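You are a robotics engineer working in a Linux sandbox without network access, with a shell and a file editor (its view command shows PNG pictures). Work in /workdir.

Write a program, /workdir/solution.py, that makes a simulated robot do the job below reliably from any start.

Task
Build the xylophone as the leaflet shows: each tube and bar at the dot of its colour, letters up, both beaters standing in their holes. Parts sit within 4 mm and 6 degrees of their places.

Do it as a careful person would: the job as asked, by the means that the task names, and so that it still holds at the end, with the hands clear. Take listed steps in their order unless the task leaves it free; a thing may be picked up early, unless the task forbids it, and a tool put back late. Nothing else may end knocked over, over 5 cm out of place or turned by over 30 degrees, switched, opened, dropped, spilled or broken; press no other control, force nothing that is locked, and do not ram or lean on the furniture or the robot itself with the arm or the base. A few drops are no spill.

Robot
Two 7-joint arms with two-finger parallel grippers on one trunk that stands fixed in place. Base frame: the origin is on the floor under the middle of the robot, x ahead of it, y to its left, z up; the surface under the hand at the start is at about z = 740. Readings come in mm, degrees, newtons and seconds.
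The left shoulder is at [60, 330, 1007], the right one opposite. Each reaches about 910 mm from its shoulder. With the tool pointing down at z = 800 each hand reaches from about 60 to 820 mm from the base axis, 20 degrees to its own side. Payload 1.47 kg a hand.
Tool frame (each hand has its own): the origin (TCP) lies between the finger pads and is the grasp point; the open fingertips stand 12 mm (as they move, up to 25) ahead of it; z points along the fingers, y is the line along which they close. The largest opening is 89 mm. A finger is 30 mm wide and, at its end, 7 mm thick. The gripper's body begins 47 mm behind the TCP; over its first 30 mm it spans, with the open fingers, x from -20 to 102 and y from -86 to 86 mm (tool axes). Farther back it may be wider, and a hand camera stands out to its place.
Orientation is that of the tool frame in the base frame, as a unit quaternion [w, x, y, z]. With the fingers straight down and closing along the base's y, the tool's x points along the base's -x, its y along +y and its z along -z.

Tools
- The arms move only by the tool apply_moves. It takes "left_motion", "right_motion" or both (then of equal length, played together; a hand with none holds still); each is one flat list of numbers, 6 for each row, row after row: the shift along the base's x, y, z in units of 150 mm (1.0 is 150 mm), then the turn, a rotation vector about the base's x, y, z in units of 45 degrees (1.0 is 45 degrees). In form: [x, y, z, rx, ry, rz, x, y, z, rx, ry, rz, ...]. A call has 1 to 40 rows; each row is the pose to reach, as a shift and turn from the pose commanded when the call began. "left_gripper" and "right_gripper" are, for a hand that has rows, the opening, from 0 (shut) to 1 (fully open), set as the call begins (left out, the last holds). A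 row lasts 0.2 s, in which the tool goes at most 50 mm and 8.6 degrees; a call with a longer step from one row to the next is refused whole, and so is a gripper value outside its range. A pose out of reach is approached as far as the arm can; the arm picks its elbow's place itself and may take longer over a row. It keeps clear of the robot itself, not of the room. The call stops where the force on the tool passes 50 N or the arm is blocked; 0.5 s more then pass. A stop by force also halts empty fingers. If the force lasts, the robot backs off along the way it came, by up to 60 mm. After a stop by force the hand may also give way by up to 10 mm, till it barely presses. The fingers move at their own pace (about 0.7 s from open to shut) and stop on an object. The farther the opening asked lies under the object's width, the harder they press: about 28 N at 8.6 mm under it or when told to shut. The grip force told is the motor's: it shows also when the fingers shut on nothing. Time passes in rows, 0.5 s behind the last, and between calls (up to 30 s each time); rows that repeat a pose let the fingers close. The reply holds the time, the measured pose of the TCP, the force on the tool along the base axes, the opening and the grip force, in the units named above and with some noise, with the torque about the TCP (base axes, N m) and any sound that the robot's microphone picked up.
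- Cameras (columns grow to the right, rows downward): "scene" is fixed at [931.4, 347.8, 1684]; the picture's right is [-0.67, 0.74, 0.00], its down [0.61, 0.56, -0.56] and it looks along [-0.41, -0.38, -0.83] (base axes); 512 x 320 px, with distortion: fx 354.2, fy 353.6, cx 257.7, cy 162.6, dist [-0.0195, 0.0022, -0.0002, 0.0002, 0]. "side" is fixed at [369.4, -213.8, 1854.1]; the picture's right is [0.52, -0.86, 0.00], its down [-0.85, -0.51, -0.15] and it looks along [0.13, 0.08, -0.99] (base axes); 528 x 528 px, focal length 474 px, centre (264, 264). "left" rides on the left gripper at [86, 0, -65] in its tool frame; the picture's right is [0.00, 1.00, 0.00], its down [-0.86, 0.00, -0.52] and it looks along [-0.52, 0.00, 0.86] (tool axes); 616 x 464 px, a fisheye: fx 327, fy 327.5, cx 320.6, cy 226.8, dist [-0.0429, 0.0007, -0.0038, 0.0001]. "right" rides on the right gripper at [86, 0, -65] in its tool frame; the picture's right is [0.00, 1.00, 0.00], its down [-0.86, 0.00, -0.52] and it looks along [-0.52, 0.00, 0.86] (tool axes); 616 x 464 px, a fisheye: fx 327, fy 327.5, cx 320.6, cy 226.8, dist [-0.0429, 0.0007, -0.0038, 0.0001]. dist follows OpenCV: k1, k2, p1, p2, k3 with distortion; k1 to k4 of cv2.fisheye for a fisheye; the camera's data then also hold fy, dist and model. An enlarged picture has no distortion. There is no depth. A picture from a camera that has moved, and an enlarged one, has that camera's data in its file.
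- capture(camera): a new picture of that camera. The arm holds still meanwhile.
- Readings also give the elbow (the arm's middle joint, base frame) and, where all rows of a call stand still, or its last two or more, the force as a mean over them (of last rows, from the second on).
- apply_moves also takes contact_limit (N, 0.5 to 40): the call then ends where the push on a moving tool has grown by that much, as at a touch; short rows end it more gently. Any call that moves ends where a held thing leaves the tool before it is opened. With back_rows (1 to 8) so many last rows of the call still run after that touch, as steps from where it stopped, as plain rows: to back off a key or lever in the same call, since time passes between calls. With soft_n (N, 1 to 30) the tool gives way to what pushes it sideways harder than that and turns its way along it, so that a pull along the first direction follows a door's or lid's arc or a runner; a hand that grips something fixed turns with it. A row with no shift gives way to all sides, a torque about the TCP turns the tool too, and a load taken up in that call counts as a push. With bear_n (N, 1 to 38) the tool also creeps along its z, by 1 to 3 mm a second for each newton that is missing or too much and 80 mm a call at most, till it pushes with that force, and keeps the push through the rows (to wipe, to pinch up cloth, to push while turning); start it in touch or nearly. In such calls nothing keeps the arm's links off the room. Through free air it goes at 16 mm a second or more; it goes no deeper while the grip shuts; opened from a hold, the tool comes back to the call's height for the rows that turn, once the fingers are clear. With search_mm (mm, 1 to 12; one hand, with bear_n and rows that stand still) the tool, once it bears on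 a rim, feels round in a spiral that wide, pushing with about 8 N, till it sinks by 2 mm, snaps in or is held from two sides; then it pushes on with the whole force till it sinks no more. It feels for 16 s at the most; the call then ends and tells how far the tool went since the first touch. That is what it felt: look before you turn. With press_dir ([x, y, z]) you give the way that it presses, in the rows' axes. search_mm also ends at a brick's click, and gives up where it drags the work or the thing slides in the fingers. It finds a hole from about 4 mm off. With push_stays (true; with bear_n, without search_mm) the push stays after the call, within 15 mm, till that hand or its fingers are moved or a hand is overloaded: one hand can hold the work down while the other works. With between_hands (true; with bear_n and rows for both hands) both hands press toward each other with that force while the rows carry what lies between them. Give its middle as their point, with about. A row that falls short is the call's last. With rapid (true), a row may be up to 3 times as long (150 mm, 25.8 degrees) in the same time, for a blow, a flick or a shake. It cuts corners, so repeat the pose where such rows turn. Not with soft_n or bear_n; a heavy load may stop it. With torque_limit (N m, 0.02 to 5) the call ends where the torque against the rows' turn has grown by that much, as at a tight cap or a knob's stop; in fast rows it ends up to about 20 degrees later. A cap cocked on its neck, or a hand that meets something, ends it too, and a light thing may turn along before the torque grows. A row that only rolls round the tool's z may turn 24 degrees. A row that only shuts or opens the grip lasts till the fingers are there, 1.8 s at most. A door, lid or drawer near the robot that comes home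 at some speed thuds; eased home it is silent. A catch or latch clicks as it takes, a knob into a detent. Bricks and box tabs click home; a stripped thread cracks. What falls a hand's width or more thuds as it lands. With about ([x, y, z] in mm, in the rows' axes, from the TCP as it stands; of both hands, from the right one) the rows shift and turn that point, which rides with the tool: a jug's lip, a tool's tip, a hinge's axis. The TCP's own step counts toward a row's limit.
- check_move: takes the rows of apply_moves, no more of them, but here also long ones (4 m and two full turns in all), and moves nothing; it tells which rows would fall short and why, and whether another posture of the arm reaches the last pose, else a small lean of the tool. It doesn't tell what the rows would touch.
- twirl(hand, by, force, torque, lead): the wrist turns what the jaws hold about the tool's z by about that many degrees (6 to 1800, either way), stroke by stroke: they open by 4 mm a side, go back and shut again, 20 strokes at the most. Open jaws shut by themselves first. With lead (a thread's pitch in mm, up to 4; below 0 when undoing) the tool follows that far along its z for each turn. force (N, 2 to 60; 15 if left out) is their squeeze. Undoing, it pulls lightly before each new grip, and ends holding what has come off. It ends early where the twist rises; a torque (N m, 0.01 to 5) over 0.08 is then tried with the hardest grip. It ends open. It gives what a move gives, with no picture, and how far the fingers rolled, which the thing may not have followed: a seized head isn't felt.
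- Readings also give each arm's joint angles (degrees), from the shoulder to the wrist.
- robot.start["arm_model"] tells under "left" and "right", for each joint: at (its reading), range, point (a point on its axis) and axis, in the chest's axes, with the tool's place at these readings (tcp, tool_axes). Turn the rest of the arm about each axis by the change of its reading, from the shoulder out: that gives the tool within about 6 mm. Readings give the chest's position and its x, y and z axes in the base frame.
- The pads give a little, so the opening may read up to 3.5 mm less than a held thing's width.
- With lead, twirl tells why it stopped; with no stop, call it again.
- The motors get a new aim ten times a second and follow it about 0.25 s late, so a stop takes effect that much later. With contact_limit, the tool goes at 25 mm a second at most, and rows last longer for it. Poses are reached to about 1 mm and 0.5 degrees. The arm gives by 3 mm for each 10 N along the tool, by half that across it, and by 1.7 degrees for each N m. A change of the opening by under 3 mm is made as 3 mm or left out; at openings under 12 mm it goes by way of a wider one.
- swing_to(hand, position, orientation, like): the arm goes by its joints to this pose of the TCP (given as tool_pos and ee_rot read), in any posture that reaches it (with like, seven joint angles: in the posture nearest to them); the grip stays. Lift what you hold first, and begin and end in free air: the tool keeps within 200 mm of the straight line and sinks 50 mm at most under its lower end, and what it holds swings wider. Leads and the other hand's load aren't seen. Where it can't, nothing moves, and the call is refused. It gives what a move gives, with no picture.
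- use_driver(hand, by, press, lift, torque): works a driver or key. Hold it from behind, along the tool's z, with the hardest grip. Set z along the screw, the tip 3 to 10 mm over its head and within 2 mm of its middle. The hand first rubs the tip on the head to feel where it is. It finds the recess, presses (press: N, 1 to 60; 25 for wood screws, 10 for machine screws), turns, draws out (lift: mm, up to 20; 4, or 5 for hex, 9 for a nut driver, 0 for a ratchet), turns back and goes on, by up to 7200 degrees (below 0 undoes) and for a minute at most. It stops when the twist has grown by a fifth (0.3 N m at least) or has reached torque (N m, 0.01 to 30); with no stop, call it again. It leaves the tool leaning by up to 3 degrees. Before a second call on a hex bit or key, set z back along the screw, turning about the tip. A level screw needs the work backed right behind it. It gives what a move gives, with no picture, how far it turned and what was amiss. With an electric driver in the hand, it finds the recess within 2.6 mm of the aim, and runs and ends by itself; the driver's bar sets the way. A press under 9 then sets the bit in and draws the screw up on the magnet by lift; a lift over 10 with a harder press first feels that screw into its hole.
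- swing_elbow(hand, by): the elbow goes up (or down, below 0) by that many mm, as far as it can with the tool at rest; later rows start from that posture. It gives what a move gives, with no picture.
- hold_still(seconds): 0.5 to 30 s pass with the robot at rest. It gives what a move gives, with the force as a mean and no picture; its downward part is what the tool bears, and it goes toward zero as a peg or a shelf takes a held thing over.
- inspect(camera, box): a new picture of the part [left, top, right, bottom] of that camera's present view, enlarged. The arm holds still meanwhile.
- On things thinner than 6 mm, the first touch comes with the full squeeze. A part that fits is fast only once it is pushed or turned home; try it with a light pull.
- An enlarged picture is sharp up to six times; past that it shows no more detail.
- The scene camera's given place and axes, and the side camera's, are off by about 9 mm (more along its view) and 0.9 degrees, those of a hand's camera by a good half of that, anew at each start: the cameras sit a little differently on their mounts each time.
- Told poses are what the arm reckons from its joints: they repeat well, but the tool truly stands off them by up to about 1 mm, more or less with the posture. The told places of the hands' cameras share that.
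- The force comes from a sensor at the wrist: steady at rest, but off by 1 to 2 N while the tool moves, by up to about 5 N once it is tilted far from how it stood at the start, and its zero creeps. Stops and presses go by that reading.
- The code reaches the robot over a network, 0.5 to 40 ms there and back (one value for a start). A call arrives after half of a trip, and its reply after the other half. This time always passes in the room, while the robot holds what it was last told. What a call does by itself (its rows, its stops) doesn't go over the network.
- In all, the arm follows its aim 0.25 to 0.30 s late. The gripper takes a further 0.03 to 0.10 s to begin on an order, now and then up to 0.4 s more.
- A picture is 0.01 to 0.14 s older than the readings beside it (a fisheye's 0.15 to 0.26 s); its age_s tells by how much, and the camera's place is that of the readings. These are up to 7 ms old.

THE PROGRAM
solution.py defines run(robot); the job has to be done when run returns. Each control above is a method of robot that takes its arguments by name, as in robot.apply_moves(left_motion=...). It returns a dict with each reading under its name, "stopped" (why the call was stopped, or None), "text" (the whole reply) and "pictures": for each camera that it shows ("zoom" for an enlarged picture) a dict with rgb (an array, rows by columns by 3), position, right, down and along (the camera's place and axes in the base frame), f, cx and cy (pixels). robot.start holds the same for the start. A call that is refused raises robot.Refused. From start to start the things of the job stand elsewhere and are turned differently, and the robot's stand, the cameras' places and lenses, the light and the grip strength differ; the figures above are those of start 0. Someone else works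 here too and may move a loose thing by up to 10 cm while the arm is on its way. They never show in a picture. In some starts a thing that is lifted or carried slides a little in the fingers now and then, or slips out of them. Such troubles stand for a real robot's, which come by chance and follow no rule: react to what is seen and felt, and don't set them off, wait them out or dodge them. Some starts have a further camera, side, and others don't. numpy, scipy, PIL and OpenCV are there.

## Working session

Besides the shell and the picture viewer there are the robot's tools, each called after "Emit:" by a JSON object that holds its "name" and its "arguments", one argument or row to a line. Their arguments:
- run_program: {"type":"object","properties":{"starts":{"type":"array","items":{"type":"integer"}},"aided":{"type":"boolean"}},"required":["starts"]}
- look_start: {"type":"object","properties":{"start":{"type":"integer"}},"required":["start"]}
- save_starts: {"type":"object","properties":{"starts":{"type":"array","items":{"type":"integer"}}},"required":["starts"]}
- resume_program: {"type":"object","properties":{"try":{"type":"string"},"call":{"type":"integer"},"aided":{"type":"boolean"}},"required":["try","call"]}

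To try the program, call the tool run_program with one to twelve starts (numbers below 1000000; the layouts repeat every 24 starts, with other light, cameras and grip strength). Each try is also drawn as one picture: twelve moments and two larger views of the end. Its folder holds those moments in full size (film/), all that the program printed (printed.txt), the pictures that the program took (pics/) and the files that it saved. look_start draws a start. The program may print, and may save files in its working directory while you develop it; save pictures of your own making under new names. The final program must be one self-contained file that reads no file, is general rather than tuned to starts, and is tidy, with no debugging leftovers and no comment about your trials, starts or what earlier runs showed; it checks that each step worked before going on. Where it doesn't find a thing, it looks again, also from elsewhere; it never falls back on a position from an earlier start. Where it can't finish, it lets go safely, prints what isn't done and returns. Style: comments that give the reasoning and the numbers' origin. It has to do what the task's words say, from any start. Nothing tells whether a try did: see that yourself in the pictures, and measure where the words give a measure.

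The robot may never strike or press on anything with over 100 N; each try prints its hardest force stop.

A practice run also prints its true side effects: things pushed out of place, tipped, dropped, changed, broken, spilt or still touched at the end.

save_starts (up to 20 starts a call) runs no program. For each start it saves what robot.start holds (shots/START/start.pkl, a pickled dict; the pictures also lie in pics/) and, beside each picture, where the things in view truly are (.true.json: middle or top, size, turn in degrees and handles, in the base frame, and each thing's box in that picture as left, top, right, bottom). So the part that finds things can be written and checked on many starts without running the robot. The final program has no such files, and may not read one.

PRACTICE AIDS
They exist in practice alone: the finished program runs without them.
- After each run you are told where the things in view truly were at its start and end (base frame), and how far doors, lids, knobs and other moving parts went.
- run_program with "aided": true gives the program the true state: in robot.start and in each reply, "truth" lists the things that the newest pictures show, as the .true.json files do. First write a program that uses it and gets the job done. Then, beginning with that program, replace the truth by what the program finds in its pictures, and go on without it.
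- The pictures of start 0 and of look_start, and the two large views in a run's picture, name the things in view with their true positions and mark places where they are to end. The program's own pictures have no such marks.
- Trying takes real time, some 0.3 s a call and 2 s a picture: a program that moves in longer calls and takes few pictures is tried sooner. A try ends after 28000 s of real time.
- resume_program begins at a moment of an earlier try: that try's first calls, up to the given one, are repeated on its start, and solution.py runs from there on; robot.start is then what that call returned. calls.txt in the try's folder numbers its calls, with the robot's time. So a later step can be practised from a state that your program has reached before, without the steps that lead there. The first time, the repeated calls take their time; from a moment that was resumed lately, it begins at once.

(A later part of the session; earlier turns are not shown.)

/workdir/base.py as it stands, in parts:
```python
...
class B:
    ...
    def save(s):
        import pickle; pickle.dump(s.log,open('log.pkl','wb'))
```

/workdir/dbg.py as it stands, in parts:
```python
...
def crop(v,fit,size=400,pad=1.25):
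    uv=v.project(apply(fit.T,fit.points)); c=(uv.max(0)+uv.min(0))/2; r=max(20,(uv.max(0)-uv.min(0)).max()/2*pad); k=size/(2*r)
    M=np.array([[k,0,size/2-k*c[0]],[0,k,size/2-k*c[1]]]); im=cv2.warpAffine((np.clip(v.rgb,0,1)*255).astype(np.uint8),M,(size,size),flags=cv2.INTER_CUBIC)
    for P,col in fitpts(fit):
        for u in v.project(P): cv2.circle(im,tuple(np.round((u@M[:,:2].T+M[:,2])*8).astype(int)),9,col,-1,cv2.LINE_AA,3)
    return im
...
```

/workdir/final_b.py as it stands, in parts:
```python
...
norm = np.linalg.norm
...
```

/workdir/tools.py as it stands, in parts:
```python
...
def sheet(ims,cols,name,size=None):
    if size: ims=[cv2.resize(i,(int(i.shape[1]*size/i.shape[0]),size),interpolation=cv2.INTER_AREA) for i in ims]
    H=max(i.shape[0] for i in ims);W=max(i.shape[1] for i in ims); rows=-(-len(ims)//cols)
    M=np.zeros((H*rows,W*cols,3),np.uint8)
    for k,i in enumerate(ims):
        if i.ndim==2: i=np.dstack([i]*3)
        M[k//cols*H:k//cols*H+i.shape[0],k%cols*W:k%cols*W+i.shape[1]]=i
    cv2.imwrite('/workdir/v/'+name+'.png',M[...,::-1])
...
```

Emit:
{"name": "run_program", "arguments": {
  "starts": [168,169,170,171,172,173,174,175,176,177,178,179]
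}}

```text
start 168: the program ran to its end; ended at 1003 s after 474 calls; force stops 0; side effects: none; picture: runs/035_start168/film.png
truly, at the start (base frame, mm): xylophone frame middle [599.0, -98.0, 810.0], turned 172.0 degrees; red resonator middle [635.0, 275.0, 788.0], turned -90.0 degrees; red bar middle [564.0, -357.0, 760.0], turned 176.0 degrees; orange resonator middle [513.0, 97.0, 778.0], turned 161.0 degrees; orange bar middle [745.0, -377.0, 760.0], turned -180.0 degrees; yellow resonator middle [635.0, 195.0, 779.0], turned -90.0 degrees; yellow bar middle [455.0, -379.0, 760.0], turned -180.0 degrees; green resonator middle [588.0, 329.0, 769.0], turned -123.0 degrees; green bar middle [629.0, -378.0, 760.0], turned -180.0 degrees; blue resonator middle [495.0, 275.0, 771.0], turned -90.0 degrees; blue bar middle [513.0, -379.0, 760.0], turned -180.0 degrees; purple resonator middle [647.0, 112.0, 761.0], turned -58.0 degrees; purple bar middle [687.0, -377.0, 760.0], turned -180.0 degrees; xylophone beater middle [707.0, 276.0, 838.0], turned -90.0 degrees; xylophone beater middle [705.0, 195.0, 838.0], turned -90.0 degrees; bar board middle [600.0, -378.0, 746.0], turned -90.0 degrees
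truly, at the end (base frame, mm): xylophone frame middle [599.0, -98.0, 810.0], turned 172.0 degrees; red resonator middle [736.0, -116.0, 809.0], turned -83.0 degrees; red bar middle [736.0, -117.0, 865.0], turned 172.0 degrees; orange resonator middle [690.0, -110.0, 814.0], turned -173.0 degrees; orange bar middle [690.0, -110.0, 865.0], turned 172.0 degrees; yellow resonator middle [644.0, -103.0, 818.0], turned -98.0 degrees; yellow bar middle [645.0, -103.0, 865.0], turned 172.0 degrees; green resonator middle [599.0, -98.0, 823.0], turned -127.0 degrees; green bar middle [598.0, -98.0, 865.0], turned 172.0 degrees; blue resonator middle [554.0, -91.0, 826.0], turned -99.0 degrees; blue bar middle [554.0, -91.0, 865.0], turned 172.0 degrees; purple resonator middle [507.0, -86.0, 830.0], turned -81.0 degrees; purple bar middle [508.0, -85.0, 865.0], turned 172.0 degrees; xylophone beater middle [449.0, -113.0, 882.0], turned -113.0 degrees; xylophone beater middle [459.0, -43.0, 883.0], turned -98.0 degrees; recorder middle joint middle [467.0, 505.0, 760.0], turned -90.0 degrees
red tube: it doesn't go in
purple bar: the right arm was stopped: stopped in row 5 (right hand): the held thing left the tool
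The xylophone is built.

start 169: the program ran to its end; ended at 640 s after 369 calls; force stops 0; side effects: none; picture: runs/035_start169/film.png
truly, at the start (base frame, mm): xylophone frame middle [607.0, 10.0, 810.0], turned 17.0 degrees; red resonator middle [635.0, 325.0, 788.0], turned -90.0 degrees; red bar middle [581.0, -330.0, 760.0], turned 180.0 degrees; orange resonator middle [495.0, 245.0, 783.0], turned -90.0 degrees; orange bar middle [786.0, -350.0, 758.0], turned 21.0 degrees; yellow resonator middle [614.0, 177.0, 774.0], turned -179.0 degrees; yellow bar middle [465.0, -330.0, 760.0], turned 180.0 degrees; green resonator middle [446.0, 193.0, 769.0], turned 45.0 degrees; green bar middle [639.0, -330.0, 760.0], turned 180.0 degrees; blue resonator middle [445.0, 379.0, 766.0], turned 26.0 degrees; blue bar middle [523.0, -330.0, 760.0], turned 180.0 degrees; purple resonator middle [560.0, 184.0, 761.0], turned -13.0 degrees; purple bar middle [697.0, -330.0, 760.0], turned 180.0 degrees; xylophone beater middle [705.0, 325.0, 837.0], turned -90.0 degrees; xylophone beater middle [705.0, 245.0, 837.0], turned -90.0 degrees; tube board middle [595.0, 285.0, 762.0], turned -90.0 degrees
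truly, at the end (base frame, mm): xylophone frame middle [607.0, 10.0, 810.0], turned 17.0 degrees; red resonator middle [476.0, -30.0, 809.0], turned -133.0 degrees; red bar middle [475.0, -31.0, 865.0], turned -163.0 degrees; orange resonator middle [520.0, -17.0, 814.0], turned -118.0 degrees; orange bar middle [518.0, -18.0, 865.0], turned -163.0 degrees; yellow resonator middle [563.0, -4.0, 818.0], turned 168.0 degrees; yellow bar middle [563.0, -4.0, 865.0], turned -162.0 degrees; green resonator middle [607.0, 10.0, 823.0], turned 32.0 degrees; green bar middle [607.0, 11.0, 865.0], turned -163.0 degrees; blue resonator middle [652.0, 23.0, 826.0], turned -12.0 degrees; blue bar middle [651.0, 23.0, 865.0], turned -164.0 degrees; purple resonator middle [695.0, 36.0, 830.0], turned -146.0 degrees; purple bar middle [694.0, 37.0, 865.0], turned -163.0 degrees; xylophone beater middle [761.0, 18.0, 883.0], turned -148.0 degrees; xylophone beater middle [737.0, 86.0, 882.0], turned -102.0 degrees; recorder foot joint middle [530.0, 480.0, 762.0], turned -90.0 degrees
The xylophone is built.

start 170: the program ran to its end; ended at 732 s after 419 calls; force stops 0; side effects: none; picture: runs/035_start170/film.png
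truly, at the start (base frame, mm): xylophone frame middle [654.0, -23.0, 810.0], turned 16.0 degrees; red resonator middle [699.0, 326.0, 788.0], turned -90.0 degrees; red bar middle [641.0, -320.0, 760.0], turned -179.0 degrees; orange resonator middle [572.0, 135.0, 778.0], turned -27.0 degrees; orange bar middle [815.0, -315.0, 760.0], turned -179.0 degrees; yellow resonator middle [699.0, 246.0, 779.0], turned -90.0 degrees; yellow bar middle [525.0, -357.0, 760.0], turned -3.0 degrees; green resonator middle [629.0, 326.0, 774.0], turned -90.0 degrees; green bar middle [699.0, -318.0, 760.0], turned -179.0 degrees; blue resonator middle [501.0, 368.0, 766.0], turned -142.0 degrees; blue bar middle [583.0, -321.0, 760.0], turned -179.0 degrees; purple resonator middle [629.0, 246.0, 766.0], turned -90.0 degrees; purple bar middle [757.0, -317.0, 760.0], turned -179.0 degrees; xylophone beater middle [768.0, 327.0, 838.0], turned -90.0 degrees; xylophone beater middle [769.0, 247.0, 837.0], turned -90.0 degrees; recorder middle joint middle [517.0, 555.0, 760.0], turned -90.0 degrees
truly, at the end (base frame, mm): xylophone frame middle [654.0, -23.0, 810.0], turned 16.0 degrees; red resonator middle [522.0, -61.0, 809.0], turned -133.0 degrees; red bar middle [522.0, -62.0, 865.0], turned -164.0 degrees; orange resonator middle [566.0, -49.0, 814.0], turned -59.0 degrees; orange bar middle [567.0, -48.0, 865.0], turned 16.0 degrees; yellow resonator middle [610.0, -36.0, 818.0], turned -119.0 degrees; yellow bar middle [609.0, -36.0, 865.0], turned 16.0 degrees; green resonator middle [654.0, -23.0, 823.0], turned -134.0 degrees; green bar middle [654.0, -23.0, 865.0], turned 16.0 degrees; blue resonator middle [699.0, -10.0, 826.0], turned 157.0 degrees; blue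 bar middle [699.0, -9.0, 865.0], turned -164.0 degrees; purple resonator middle [742.0, 3.0, 830.0], turned 165.0 degrees; purple bar middle [743.0, 2.0, 865.0], turned -164.0 degrees; xylophone beater middle [806.0, -15.0, 883.0], turned -103.0 degrees; xylophone beater middle [786.0, 52.0, 882.0], turned -133.0 degrees; recorder middle joint middle [517.0, 555.0, 760.0], turned -90.0 degrees
The xylophone is built.

start 171: the program ran to its end; ended at 665 s after 371 calls; force stops 0; side effects: none; picture: runs/035_start171/film.png
truly, at the start (base frame, mm): xylophone frame middle [604.0, -9.0, 810.0], turned 32.0 degrees; red resonator middle [635.0, 325.0, 788.0], turned -90.0 degrees; red bar middle [572.0, -327.0, 760.0], turned 178.0 degrees; orange resonator middle [498.0, 188.0, 778.0], turned 134.0 degrees; orange bar middle [758.0, -267.0, 757.0], turned 166.0 degrees; yellow resonator middle [620.0, 180.0, 774.0], turned 104.0 degrees; yellow bar middle [456.0, -322.0, 760.0], turned 178.0 degrees; green resonator middle [565.0, 325.0, 774.0], turned -90.0 degrees; green bar middle [630.0, -329.0, 760.0], turned 178.0 degrees; blue resonator middle [495.0, 325.0, 771.0], turned -90.0 degrees; blue bar middle [514.0, -325.0, 760.0], turned 178.0 degrees; purple resonator middle [565.0, 245.0, 766.0], turned -90.0 degrees; purple bar middle [684.0, -292.0, 759.0], turned -176.0 degrees; xylophone beater middle [705.0, 325.0, 838.0], turned -90.0 degrees; xylophone beater middle [705.0, 245.0, 837.0], turned -90.0 degrees; recorder head joint middle [529.0, 597.0, 763.0], turned -90.0 degrees
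truly, at the end (base frame, mm): xylophone frame middle [604.0, -9.0, 810.0], turned 32.0 degrees; red resonator middle [487.0, -81.0, 809.0], turned -133.0 degrees; red bar middle [486.0, -82.0, 865.0], turned -148.0 degrees; orange resonator middle [525.0, -56.0, 814.0], turned 106.0 degrees; orange bar middle [526.0, -57.0, 865.0], turned -149.0 degrees; yellow resonator middle [565.0, -33.0, 818.0], turned 76.0 degrees; yellow bar middle [565.0, -32.0, 865.0], turned -149.0 degrees; green resonator middle [604.0, -9.0, 823.0], turned -133.0 degrees; green bar middle [604.0, -10.0, 865.0], turned -148.0 degrees; blue resonator middle [643.0, 16.0, 826.0], turned -118.0 degrees; blue bar middle [642.0, 16.0, 865.0], turned -149.0 degrees; purple resonator middle [682.0, 41.0, 830.0], turned 131.0 degrees; purple bar middle [682.0, 40.0, 865.0], turned -148.0 degrees; xylophone beater middle [745.0, 40.0, 883.0], turned -88.0 degrees; xylophone beater middle [711.0, 99.0, 882.0], turned -103.0 degrees; recorder foot joint middle [529.0, 480.0, 762.0], turned -90.0 degrees
The xylophone is built.

start 172: the program ran to its end; ended at 748 s after 392 calls; force stops 0; side effects: none; picture: runs/035_start172/film.png
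truly, at the start (base frame, mm): xylophone frame middle [557.0, 26.0, 810.0], turned -163.0 degrees; red resonator middle [585.0, 425.0, 788.0], turned -90.0 degrees; red bar middle [540.0, -222.0, 760.0], turned 176.0 degrees; orange resonator middle [569.0, 243.0, 778.0], turned 139.0 degrees; orange bar middle [714.0, -235.0, 760.0], turned 176.0 degrees; yellow resonator middle [659.0, 234.0, 774.0], turned -104.0 degrees; yellow bar middle [425.0, -213.0, 760.0], turned 176.0 degrees; green resonator middle [400.0, 474.0, 769.0], turned 94.0 degrees; green bar middle [598.0, -226.0, 760.0], turned 176.0 degrees; blue resonator middle [406.0, 291.0, 766.0], turned -177.0 degrees; blue bar middle [482.0, -218.0, 760.0], turned 176.0 degrees; purple resonator middle [492.0, 222.0, 761.0], turned -166.0 degrees; purple bar middle [656.0, -231.0, 760.0], turned 176.0 degrees; xylophone beater middle [657.0, 427.0, 838.0], turned -90.0 degrees; xylophone beater middle [655.0, 344.0, 838.0], turned -90.0 degrees; tube board middle [545.0, 385.0, 762.0], turned -90.0 degrees
truly, at the end (base frame, mm): xylophone frame middle [557.0, 26.0, 810.0], turned -163.0 degrees; red resonator middle [690.0, 65.0, 809.0], turned -136.0 degrees; red bar middle [689.0, 65.0, 865.0], turned -164.0 degrees; orange resonator middle [646.0, 52.0, 814.0], turned 126.0 degrees; orange bar middle [646.0, 52.0, 865.0], turned -163.0 degrees; yellow resonator middle [601.0, 39.0, 818.0], turned -117.0 degrees; yellow bar middle [602.0, 38.0, 865.0], turned -164.0 degrees; green resonator middle [558.0, 27.0, 823.0], turned 36.0 degrees; green bar middle [557.0, 26.0, 865.0], turned -162.0 degrees; blue resonator middle [514.0, 13.0, 826.0], turned 139.0 degrees; blue bar middle [514.0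, 12.0, 865.0], turned -164.0 degrees; purple resonator middle [469.0, 0.0, 830.0], turned -121.0 degrees; purple bar middle [470.0, 0.0, 865.0], turned -164.0 degrees; xylophone beater middle [408.0, 16.0, 883.0], turned -104.0 degrees; xylophone beater middle [427.0, -52.0, 883.0], turned -119.0 degrees; recorder foot joint middle [479.0, 580.0, 762.0], turned -90.0 degrees
The xylophone is built.

start 173: the program ran to its end; ended at 675 s after 371 calls; force stops 0; side effects: none; picture: runs/035_start173/film.png
truly, at the start (base frame, mm): xylophone frame middle [601.0, -8.0, 810.0], turned 1.0 degrees; red resonator middle [652.0, 374.0, 788.0], turned -89.0 degrees; red bar middle [581.0, -280.0, 760.0], turned 180.0 degrees; orange resonator middle [513.0, 291.0, 783.0], turned -89.0 degrees; orange bar middle [773.0, -230.0, 758.0], turned -4.0 degrees; yellow resonator middle [663.0, 172.0, 774.0], turned -172.0 degrees; yellow bar middle [465.0, -280.0, 760.0], turned 180.0 degrees; green resonator middle [640.0, 427.0, 769.0], turned -133.0 degrees; green bar middle [639.0, -280.0, 760.0], turned 180.0 degrees; blue resonator middle [489.0, 425.0, 766.0], turned -108.0 degrees; blue bar middle [523.0, -280.0, 760.0], turned 180.0 degrees; purple resonator middle [580.0, 195.0, 761.0], turned -116.0 degrees; purple bar middle [697.0, -280.0, 760.0], turned 180.0 degrees; xylophone beater middle [723.0, 377.0, 838.0], turned -89.0 degrees; xylophone beater middle [723.0, 295.0, 838.0], turned -89.0 degrees; recorder middle joint middle [467.0, 605.0, 760.0], turned -90.0 degrees
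truly, at the end (base frame, mm): xylophone frame middle [601.0, -8.0, 810.0], turned 1.0 degrees; red resonator middle [462.0, -12.0, 809.0], turned -132.0 degrees; red bar middle [463.0, -12.0, 865.0], turned -179.0 degrees; orange resonator middle [509.0, -11.0, 814.0], turned -132.0 degrees; orange bar middle [509.0, -11.0, 865.0], turned 1.0 degrees; yellow resonator middle [555.0, -10.0, 818.0], turned 157.0 degrees; yellow bar middle [554.0, -10.0, 865.0], turned -178.0 degrees; green resonator middle [601.0, -8.0, 823.0], turned 170.0 degrees; green bar middle [601.0, -9.0, 865.0], turned -178.0 degrees; blue resonator middle [646.0, -7.0, 826.0], turned -168.0 degrees; blue bar middle [648.0, -8.0, 865.0], turned -178.0 degrees; purple resonator middle [692.0, -6.0, 830.0], turned 121.0 degrees; purple bar middle [693.0, -6.0, 865.0], turned -178.0 degrees; xylophone beater middle [748.0, -39.0, 883.0], turned -88.0 degrees; xylophone beater middle [747.0, 30.0, 882.0], turned -117.0 degrees; recorder foot joint middle [530.0, 530.0, 762.0], turned -90.0 degrees
The xylophone is built.

start 174: the program ran to its end; ended at 801 s after 428 calls; force stops 0; side effects: none; picture: runs/035_start174/film.png
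truly, at the start (base frame, mm): xylophone frame middle [674.0, -23.0, 810.0], turned -69.0 degrees; red resonator middle [635.0, 325.0, 788.0], turned -90.0 degrees; red bar middle [581.0, -330.0, 760.0], turned 180.0 degrees; orange resonator middle [493.0, 150.0, 778.0], turned 168.0 degrees; orange bar middle [755.0, -330.0, 760.0], turned 180.0 degrees; yellow resonator middle [635.0, 245.0, 779.0], turned -90.0 degrees; yellow bar middle [469.0, -280.0, 758.0], turned 4.0 degrees; green resonator middle [565.0, 325.0, 774.0], turned -90.0 degrees; green bar middle [639.0, -330.0, 760.0], turned 180.0 degrees; blue resonator middle [548.0, 381.0, 766.0], turned -9.0 degrees; blue bar middle [523.0, -330.0, 760.0], turned 180.0 degrees; purple resonator middle [565.0, 245.0, 766.0], turned -90.0 degrees; purple bar middle [697.0, -330.0, 760.0], turned 180.0 degrees; xylophone beater middle [707.0, 326.0, 838.0], turned -90.0 degrees; xylophone beater middle [705.0, 244.0, 838.0], turned -90.0 degrees; tube board middle [595.0, 285.0, 762.0], turned -90.0 degrees
truly, at the end (base frame, mm): xylophone frame middle [674.0, -23.0, 810.0], turned -69.0 degrees; red resonator middle [624.0, 106.0, 809.0], turned -114.0 degrees; red bar middle [624.0, 106.0, 865.0], turned -69.0 degrees; orange resonator middle [641.0, 64.0, 814.0], turned 175.0 degrees; orange bar middle [640.0, 63.0, 865.0], turned 111.0 degrees; yellow resonator middle [658.0, 21.0, 818.0], turned -83.0 degrees; yellow bar middle [658.0, 21.0, 865.0], turned 111.0 degrees; green resonator middle [674.0, -23.0, 823.0], turned -36.0 degrees; green bar middle [674.0, -22.0, 865.0], turned 110.0 degrees; blue resonator middle [691.0, -66.0, 826.0], turned -21.0 degrees; blue bar middle [691.0,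 -64.0, 865.0], turned 111.0 degrees; purple resonator middle [709.0, -109.0, 830.0], turned -25.0 degrees; purple bar middle [708.0, -109.0, 865.0], turned 111.0 degrees; xylophone beater middle [761.0, -147.0, 882.0], turned -114.0 degrees; xylophone beater middle [694.0, -173.0, 883.0], turned -114.0 degrees; recorder foot joint middle [530.0, 480.0, 762.0], turned -90.0 degrees
green tube: the left arm was stopped: stopped in row 8 (left hand): the held thing left the tool
The xylophone is built.

start 175: the program ran to its end; ended at 698 s after 382 calls; force stops 0; side effects: none; picture: runs/035_start175/film.png
truly, at the start (base frame, mm): xylophone frame middle [612.0, -39.0, 810.0], turned 162.0 degrees; red resonator middle [446.0, 290.0, 783.0], turned -91.0 degrees; red bar middle [579.0, -303.0, 760.0], turned 174.0 degrees; orange resonator middle [536.0, 157.0, 778.0], turned -41.0 degrees; orange bar middle [752.0, -320.0, 760.0], turned 174.0 degrees; yellow resonator middle [595.0, 164.0, 774.0], turned -78.0 degrees; yellow bar middle [463.0, -291.0, 760.0], turned 174.0 degrees; green resonator middle [565.0, 325.0, 774.0], turned -90.0 degrees; green bar middle [637.0, -308.0, 760.0], turned 174.0 degrees; blue resonator middle [581.0, 381.0, 766.0], turned -100.0 degrees; blue bar middle [521.0, -297.0, 760.0], turned 174.0 degrees; purple resonator middle [565.0, 245.0, 766.0], turned -90.0 degrees; purple bar middle [694.0, -314.0, 760.0], turned 174.0 degrees; xylophone beater middle [707.0, 326.0, 838.0], turned -90.0 degrees; xylophone beater middle [705.0, 244.0, 838.0], turned -90.0 degrees; tube board middle [595.0, 285.0, 762.0], turned -90.0 degrees
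truly, at the end (base frame, mm): xylophone frame middle [612.0, -39.0, 810.0], turned 162.0 degrees; red resonator middle [744.0, -81.0, 809.0], turned -138.0 degrees; red bar middle [744.0, -81.0, 865.0], turned 162.0 degrees; orange resonator middle [701.0, -66.0, 814.0], turned -63.0 degrees; orange bar middle [699.0, -67.0, 865.0], turned 162.0 degrees; yellow resonator middle [656.0, -53.0, 818.0], turned -112.0 degrees; yellow bar middle [656.0, -53.0, 865.0], turned 162.0 degrees; green resonator middle [613.0, -38.0, 823.0], turned -108.0 degrees; green bar middle [612.0, -39.0, 865.0], turned 161.0 degrees; blue resonator middle [568.0, -24.0, 826.0], turned -104.0 degrees; blue bar middle [569.0, -25.0, 865.0], turned 162.0 degrees; purple resonator middle [525.0, -10.0, 830.0], turned -93.0 degrees; purple bar middle [525.0, -9.0, 865.0], turned 162.0 degrees; xylophone beater middle [484.0, 41.0, 883.0], turned -93.0 degrees; xylophone beater middle [459.0, -27.0, 883.0], turned -109.0 degrees; recorder foot joint middle [530.0, 480.0, 762.0], turned -90.0 degrees
The xylophone is built.

start 176: the program ran to its end; ended at 672 s after 381 calls; force stops 0; side effects: none; picture: runs/035_start176/film.png
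truly, at the start (base frame, mm): xylophone frame middle [475.0, -4.0, 810.0], turned -85.0 degrees; red resonator middle [554.0, 330.0, 788.0], turned -89.0 degrees; red bar middle [545.0, -317.0, 760.0], turned 179.0 degrees; orange resonator middle [615.0, 179.0, 778.0], turned 78.0 degrees; orange bar middle [719.0, -319.0, 760.0], turned 179.0 degrees; yellow resonator middle [555.0, 250.0, 779.0], turned -89.0 degrees; yellow bar middle [430.0, -332.0, 760.0], turned -9.0 degrees; green resonator middle [484.0, 329.0, 774.0], turned -89.0 degrees; green bar middle [603.0, -317.0, 760.0], turned 179.0 degrees; blue resonator middle [414.0, 328.0, 771.0], turned -89.0 degrees; blue bar middle [487.0, -316.0, 760.0], turned 179.0 degrees; purple resonator middle [671.0, 166.0, 761.0], turned 85.0 degrees; purple bar middle [661.0, -318.0, 760.0], turned 179.0 degrees; xylophone beater middle [623.0, 331.0, 837.0], turned -89.0 degrees; xylophone beater middle [625.0, 251.0, 837.0], turned -89.0 degrees; recorder head joint middle [480.0, 597.0, 763.0], turned -90.0 degrees
truly, at the end (base frame, mm): xylophone frame middle [475.0, -4.0, 810.0], turned -85.0 degrees; red resonator middle [462.0, 134.0, 809.0], turned -114.0 degrees; red bar middle [462.0, 133.0, 865.0], turned 95.0 degrees; orange resonator middle [467.0, 89.0, 814.0], turned 70.0 degrees; orange bar middle [467.0, 89.0, 865.0], turned 96.0 degrees; yellow resonator middle [470.0, 42.0, 818.0], turned -114.0 degrees; yellow bar middle [470.0, 43.0, 865.0], turned -86.0 degrees; green resonator middle [475.0, -4.0, 823.0], turned -130.0 degrees; green bar middle [475.0, -3.0, 865.0], turned 94.0 degrees; blue resonator middle [479.0, -50.0, 826.0], turned -129.0 degrees; blue bar middle [479.0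, -49.0, 865.0], turned 95.0 degrees; purple resonator middle [482.0, -95.0, 830.0], turned 78.0 degrees; purple bar middle [483.0, -95.0, 865.0], turned 95.0 degrees; xylophone beater middle [455.0, -154.0, 883.0], turned -99.0 degrees; xylophone beater middle [524.0, -149.0, 883.0], turned -113.0 degrees; recorder foot joint middle [480.0, 480.0, 762.0], turned -90.0 degrees
The xylophone is built.

start 177: the program ran to its end; ended at 672 s after 378 calls; force stops 0; side effects: none; picture: runs/035_start177/film.png
truly, at the start (base frame, mm): xylophone frame middle [630.0, -1.0, 810.0], turned -110.0 degrees; red resonator middle [594.0, 326.0, 788.0], turned -90.0 degrees; red bar middle [531.0, -330.0, 760.0], turned 180.0 degrees; orange resonator middle [441.0, 190.0, 778.0], turned -54.0 degrees; orange bar middle [705.0, -330.0, 760.0], turned 180.0 degrees; yellow resonator middle [594.0, 246.0, 779.0], turned -90.0 degrees; yellow bar middle [415.0, -330.0, 760.0], turned 180.0 degrees; green resonator middle [524.0, 326.0, 774.0], turned -90.0 degrees; green bar middle [589.0, -330.0, 760.0], turned 180.0 degrees; blue resonator middle [396.0, 377.0, 766.0], turned -138.0 degrees; blue bar middle [472.0, -240.0, 754.0], turned 178.0 degrees; purple resonator middle [463.0, 127.0, 761.0], turned -49.0 degrees; purple bar middle [647.0, -330.0, 760.0], turned 180.0 degrees; xylophone beater middle [664.0, 326.0, 837.0], turned -90.0 degrees; xylophone beater middle [664.0, 246.0, 837.0], turned -90.0 degrees; tube board middle [554.0, 286.0, 762.0], turned -90.0 degrees
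truly, at the end (base frame, mm): xylophone frame middle [630.0, -1.0, 810.0], turned -110.0 degrees; red resonator middle [678.0, 129.0, 809.0], turned -110.0 degrees; red bar middle [677.0, 128.0, 865.0], turned -111.0 degrees; orange resonator middle [662.0, 85.0, 814.0], turned -62.0 degrees; orange bar middle [661.0, 84.0, 865.0], turned -110.0 degrees; yellow resonator middle [646.0, 42.0, 818.0], turned -125.0 degrees; yellow bar middle [645.0, 42.0, 865.0], turned -111.0 degrees; green resonator middle [630.0, -1.0, 823.0], turned -96.0 degrees; green bar middle [630.0, 0.0, 865.0], turned -110.0 degrees; blue resonator middle [615.0, -45.0, 826.0], turned 67.0 degrees; blue bar middle [614.0, -44.0, 865.0], turned -111.0 degrees; purple resonator middle [598.0, -88.0, 830.0], turned 57.0 degrees; purple bar middle [597.0, -88.0, 865.0], turned -110.0 degrees; xylophone beater middle [547.0, -129.0, 883.0], turned -95.0 degrees; xylophone beater middle [611.0, -151.0, 883.0], turned -155.0 degrees; recorder foot joint middle [480.0, 480.0, 762.0], turned -90.0 degrees
The xylophone is built.

start 178: the program ran to its end; ended at 688 s after 388 calls; force stops 0; side effects: none; picture: runs/035_start178/film.png
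truly, at the start (base frame, mm): xylophone frame middle [653.0, -35.0, 810.0], turned -92.0 degrees; red resonator middle [639.0, 320.0, 788.0], turned -88.0 degrees; red bar middle [581.0, -330.0, 760.0], turned 180.0 degrees; orange resonator middle [486.0, 145.0, 778.0], turned -64.0 degrees; orange bar middle [789.0, -363.0, 753.0], turned -5.0 degrees; yellow resonator middle [642.0, 240.0, 779.0], turned -88.0 degrees; yellow bar middle [465.0, -330.0, 760.0], turned 180.0 degrees; green resonator middle [569.0, 318.0, 774.0], turned -88.0 degrees; green bar middle [639.0, -330.0, 760.0], turned 180.0 degrees; blue resonator middle [588.0, 375.0, 766.0], turned -8.0 degrees; blue bar middle [523.0, -330.0, 760.0], turned 180.0 degrees; purple resonator middle [572.0, 238.0, 766.0], turned -88.0 degrees; purple bar middle [697.0, -330.0, 760.0], turned 180.0 degrees; xylophone beater middle [711.0, 324.0, 838.0], turned -88.0 degrees; xylophone beater middle [711.0, 242.0, 838.0], turned -88.0 degrees; bar board middle [610.0, -330.0, 746.0], turned -90.0 degrees
truly, at the end (base frame, mm): xylophone frame middle [653.0, -35.0, 810.0], turned -92.0 degrees; red resonator middle [657.0, 103.0, 809.0], turned -120.0 degrees; red bar middle [657.0, 103.0, 865.0], turned 88.0 degrees; orange resonator middle [656.0, 58.0, 814.0], turned -67.0 degrees; orange bar middle [655.0, 58.0, 865.0], turned -92.0 degrees; yellow resonator middle [654.0, 12.0, 818.0], turned -108.0 degrees; yellow bar middle [654.0, 11.0, 865.0], turned -92.0 degrees; green resonator middle [652.0, -34.0, 823.0], turned -119.0 degrees; green bar middle [653.0, -35.0, 865.0], turned -92.0 degrees; blue resonator middle [651.0, -81.0, 826.0], turned -58.0 degrees; blue bar middle [651.0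, -81.0, 865.0], turned -92.0 degrees; purple resonator middle [650.0, -127.0, 830.0], turned -122.0 degrees; purple bar middle [649.0, -127.0, 865.0], turned -90.0 degrees; xylophone beater middle [684.0, -183.0, 883.0], turned -120.0 degrees; xylophone beater middle [613.0, -182.0, 883.0], turned -90.0 degrees; recorder foot joint middle [530.0, 480.0, 762.0], turned -90.0 degrees
orange bar: the fingers shut to 0 mm, not 34
The xylophone is built.

start 179: the program ran to its end; ended at 701 s after 396 calls; force stops 0; side effects: none; picture: runs/035_start179/film.png
truly, at the start (base frame, mm): xylophone frame middle [658.0, 48.0, 810.0], turned 15.0 degrees; red resonator middle [706.0, 429.0, 788.0], turned -92.0 degrees; red bar middle [629.0, -225.0, 760.0], turned -179.0 degrees; orange resonator middle [641.0, 280.0, 778.0], turned -70.0 degrees; orange bar middle [813.0, -256.0, 760.0], turned -13.0 degrees; yellow resonator middle [737.0, 233.0, 774.0], turned -153.0 degrees; yellow bar middle [513.0, -227.0, 760.0], turned -179.0 degrees; green resonator middle [636.0, 431.0, 774.0], turned -92.0 degrees; green bar middle [687.0, -225.0, 760.0], turned -179.0 degrees; blue resonator middle [566.0, 434.0, 771.0], turned -92.0 degrees; blue bar middle [571.0, -226.0, 760.0], turned -179.0 degrees; purple resonator middle [581.0, 247.0, 761.0], turned 105.0 degrees; purple bar middle [745.0, -224.0, 760.0], turned -179.0 degrees; xylophone beater middle [775.0, 426.0, 837.0], turned -92.0 degrees; xylophone beater middle [772.0, 346.0, 837.0], turned -92.0 degrees; tube board middle [664.0, 390.0, 762.0], turned -92.0 degrees
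truly, at the end (base frame, mm): xylophone frame middle [658.0, 48.0, 810.0], turned 15.0 degrees; red resonator middle [526.0, 14.0, 809.0], turned -123.0 degrees; red bar middle [525.0, 14.0, 865.0], turned -165.0 degrees; orange resonator middle [569.0, 25.0, 814.0], turned -84.0 degrees; orange bar middle [570.0, 25.0, 865.0], turned 14.0 degrees; yellow resonator middle [613.0, 36.0, 818.0], turned -166.0 degrees; yellow bar middle [614.0, 36.0, 865.0], turned -165.0 degrees; green resonator middle [658.0, 49.0, 823.0], turned -134.0 degrees; green bar middle [659.0, 48.0, 865.0], turned -166.0 degrees; blue resonator middle [703.0, 60.0, 826.0], turned -135.0 degrees; blue bar middle [703.0, 60.0, 865.0], turned -165.0 degrees; purple resonator middle [748.0, 72.0, 830.0], turned -15.0 degrees; purple bar middle [748.0, 71.0, 865.0], turned 14.0 degrees; xylophone beater middle [810.0, 53.0, 882.0], turned -77.0 degrees; xylophone beater middle [794.0, 119.0, 883.0], turned -92.0 degrees; recorder foot joint middle [580.0, 580.0, 762.0], turned -90.0 degrees
purple bar: it can't be put there as it is held
The xylophone is built.
```

```bash
cd /workdir; cat > sheet.py <<'E'
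import sys,glob,os
from PIL import Image, ImageDraw
ds=sorted(glob.glob(f'runs/{sys.argv[1]}_start*')); w,h=440,330
im=Image.new('RGB',(w*4,h*3))
for i,d in enumerate(ds):
    fs=sorted(glob.glob(d+'/pics/*.png'),key=lambda f:int(os.path.basename(f).split('_')[0]))
    t=Image.open(fs[-2]).convert('RGB').crop((70,10,570,385)).resize((w,h),Image.LANCZOS); ImageDraw.Draw(t).text((4,4),d[-3:],fill='yellow'); im.paste(t,((i%4)*w,(i//4)*h))
im.save('/tmp/sheet.png')
E
python3 sheet.py 035
python3 - <<'E'
import numpy as np
# frame x,y,turn ; tubes/bars red..purple (x,y) ; bar turns ; beaters
D={168:((599,-98,172),[736,-116,736,-117,690,-110,690,-110,644,-103,645,-103,599,-98,598,-98,554,-91,554,-91,507,-86,508,-85],[172]*6,[449,-113,459,-43]),
169:((607,10,17),[476,-30,475,-31,520,-17,518,-18,563,-4,563,-4,607,10,607,11,652,23,651,23,695,36,694,37],[-163,-163,-162,-163,-164,-163],[761,18,737,86]),
170:((654,-23,16),[522,-61,522,-62,566,-49,567,-48,610,-36,609,-36,654,-23,654,-23,699,-10,699,-9,742,3,743,2],[-164,16,16,16,-164,-164],[806,-15,786,52]),
171:((604,-9,32),[487,-81,486,-82,525,-56,526,-57,565,-33,565,-32,604,-9,604,-10,643,16,642,16,682,41,682,40],[-148,-149,-149,-148,-149,-148],[745,40,711,99]),
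172:((557,26,-163),[690,65,689,65,646,52,646,52,601,39,602,38,558,27,557,26,514,13,514,12,469,0,470,0],[-164,-163,-164,-162,-164,-164],[408,16,427,-52]),
173:((601,-8,1),[462,-12,463,-12,509,-11,509,-11,555,-10,554,-10,601,-8,601,-9,646,-7,648,-8,692,-6,693,-6],[-179,1,-178,-178,-178,-178],[748,-39,747,30]),
174:((674,-23,-69),[624,106,624,106,641,64,640,63,658,21,658,21,674,-23,674,-22,691,-66,691,-64,709,-109,708,-109],[-69,111,111,110,111,111],[761,-147,694,-173]),
175:((612,-39,162),[744,-81,744,-81,701,-66,699,-67,656,-53,656,-53,613,-38,612,-39,568,-24,569,-25,525,-10,525,-9],[162,162,162,161,162,162],[484,41,459,-27]),
176:((475,-4,-85),[462,134,462,133,467,89,467,89,470,42,470,43,475,-4,475,-3,479,-50,479,-49,482,-95,483,-95],[95,96,-86,94,95,95],[455,-154,524,-149]),
177:((630,-1,-110),[678,129,677,128,662,85,661,84,646,42,645,42,630,-1,630,0,615,-45,614,-44,598,-88,597,-88],[-111,-110,-111,-110,-111,-110],[547,-129,611,-151]),
178:((653,-35,-92),[657,103,657,103,656,58,655,58,654,12,654,11,652,-34,653,-35,651,-81,651,-81,650,-127,649,-127],[88,-92,-92,-92,-92,-90],[684,-183,613,-182]),
179:((658,48,15),[526,14,525,14,569,25,570,25,613,36,614,36,658,49,659,48,703,60,703,60,748,72,748,71],[-165,14,-165,-166,-165,14],[810,53,794,119])}
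for k,((x,y,a),P,T,B) in D.items():
    r=np.radians(a); R=np.array([[np.cos(r),np.sin(r)],[-np.sin(r),np.cos(r)]])
    L=(np.reshape(P,(-1,2))-(x,y))@R.T; L[:,0]-=np.repeat(-138+46*np.arange(6),2)
    b=(np.reshape(B,(-1,2))-(x,y))@R.T; b=np.abs(b)-(147,35)
    print(k,'parts %.1f'%np.linalg.norm(L,axis=1).max(),'turn',np.abs((np.array(T)-a+90)%180-90).max(),'beaters',np.linalg.norm(b,axis=1).round(1))
E
```

```text
168 parts 1.5 turn 0 beaters [0.9 0.7]
169 parts 1.5 turn 1 beaters [3.5 0.6]
170 parts 1.5 turn 0 beaters [1.5 0.9]
171 parts 2.0 turn 1 beaters [2.3 1. ]
172 parts 1.8 turn 1 beaters [1.9 1.6]
173 parts 1.9 turn 1 beaters [1.5 0.6]
174 parts 2.0 turn 1 beaters [1.8 0.2]
175 parts 2.1 turn 1 beaters [1.6 2.4]
176 parts 1.5 turn 1 beaters [2.1 2.1]
177 parts 1.6 turn 1 beaters [1.8 1.6]
178 parts 1.6 turn 2 beaters [1.2 1.3]
179 parts 2.2 turn 1 beaters [1.2 3.2]
```

View /tmp/sheet.png

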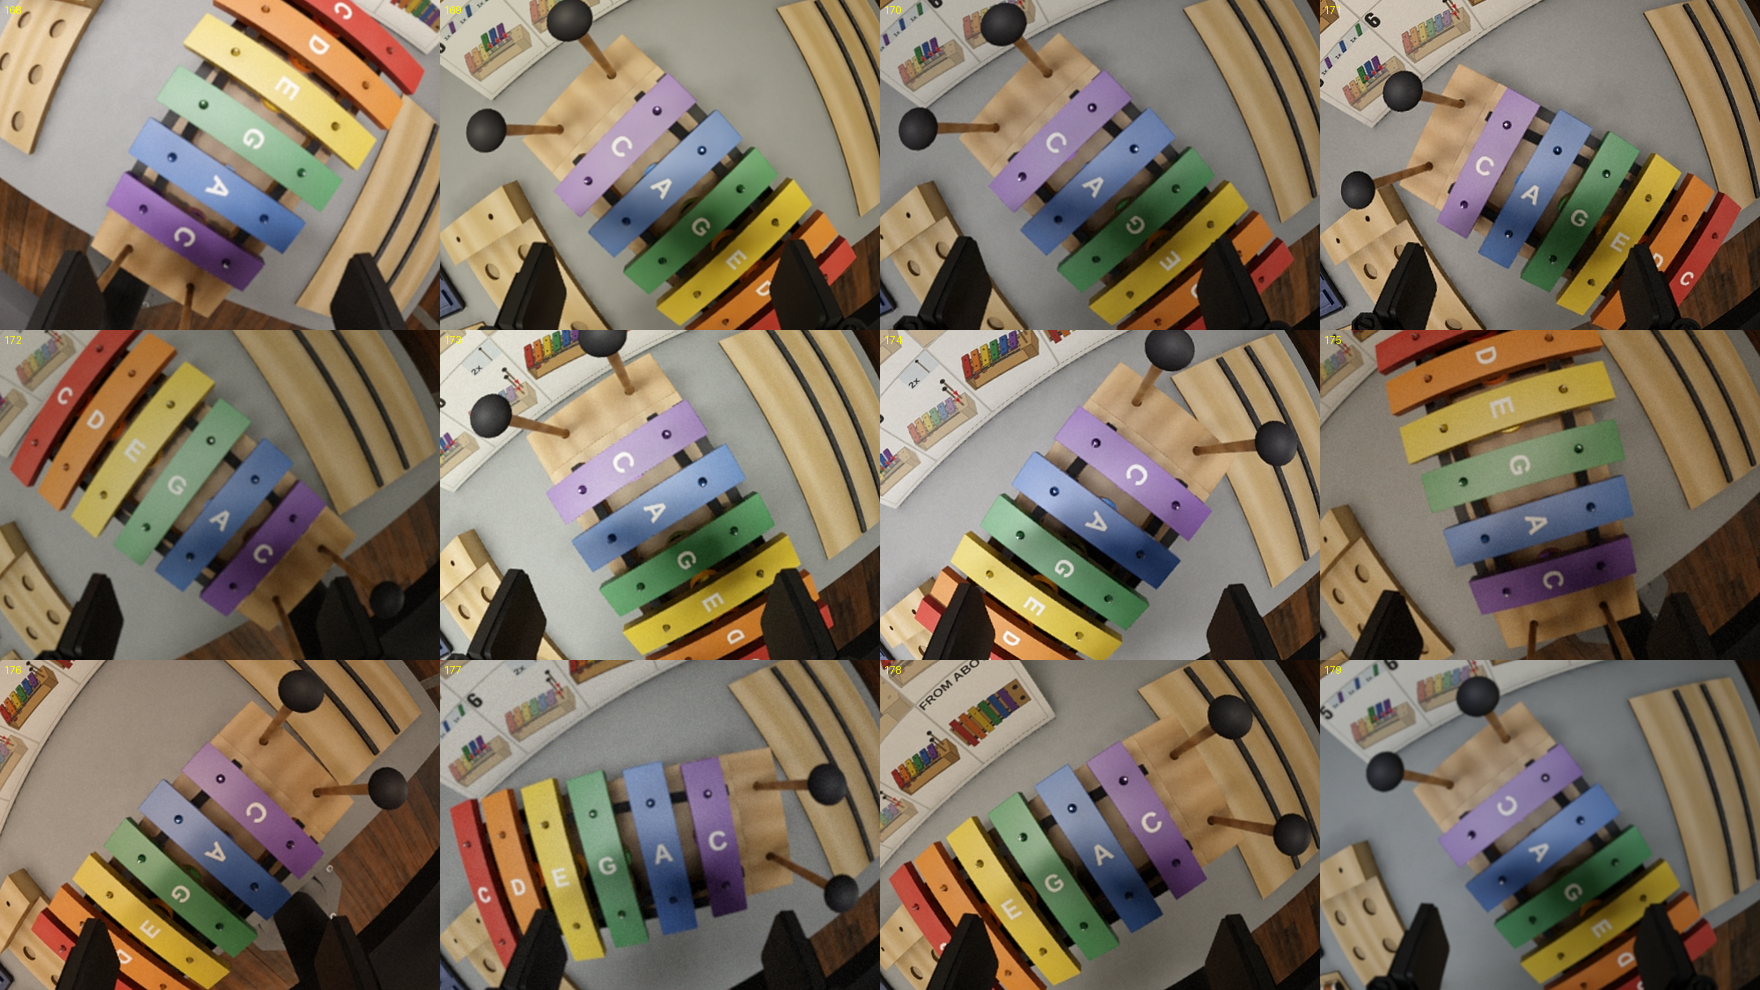

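```bash
cd /workdir; sed -i 's/fs\[-2\]/fs[int(sys.argv[2])]/' sheet.py; python3 sheet.py 035 -3; md5sum solution.py final_b.py
```

```text
bcc9a59bd6c94b68b9b7032a6ef9e2ff  solution.py
bcc9a59bd6c94b68b9b7032a6ef9e2ff  final_b.py
```

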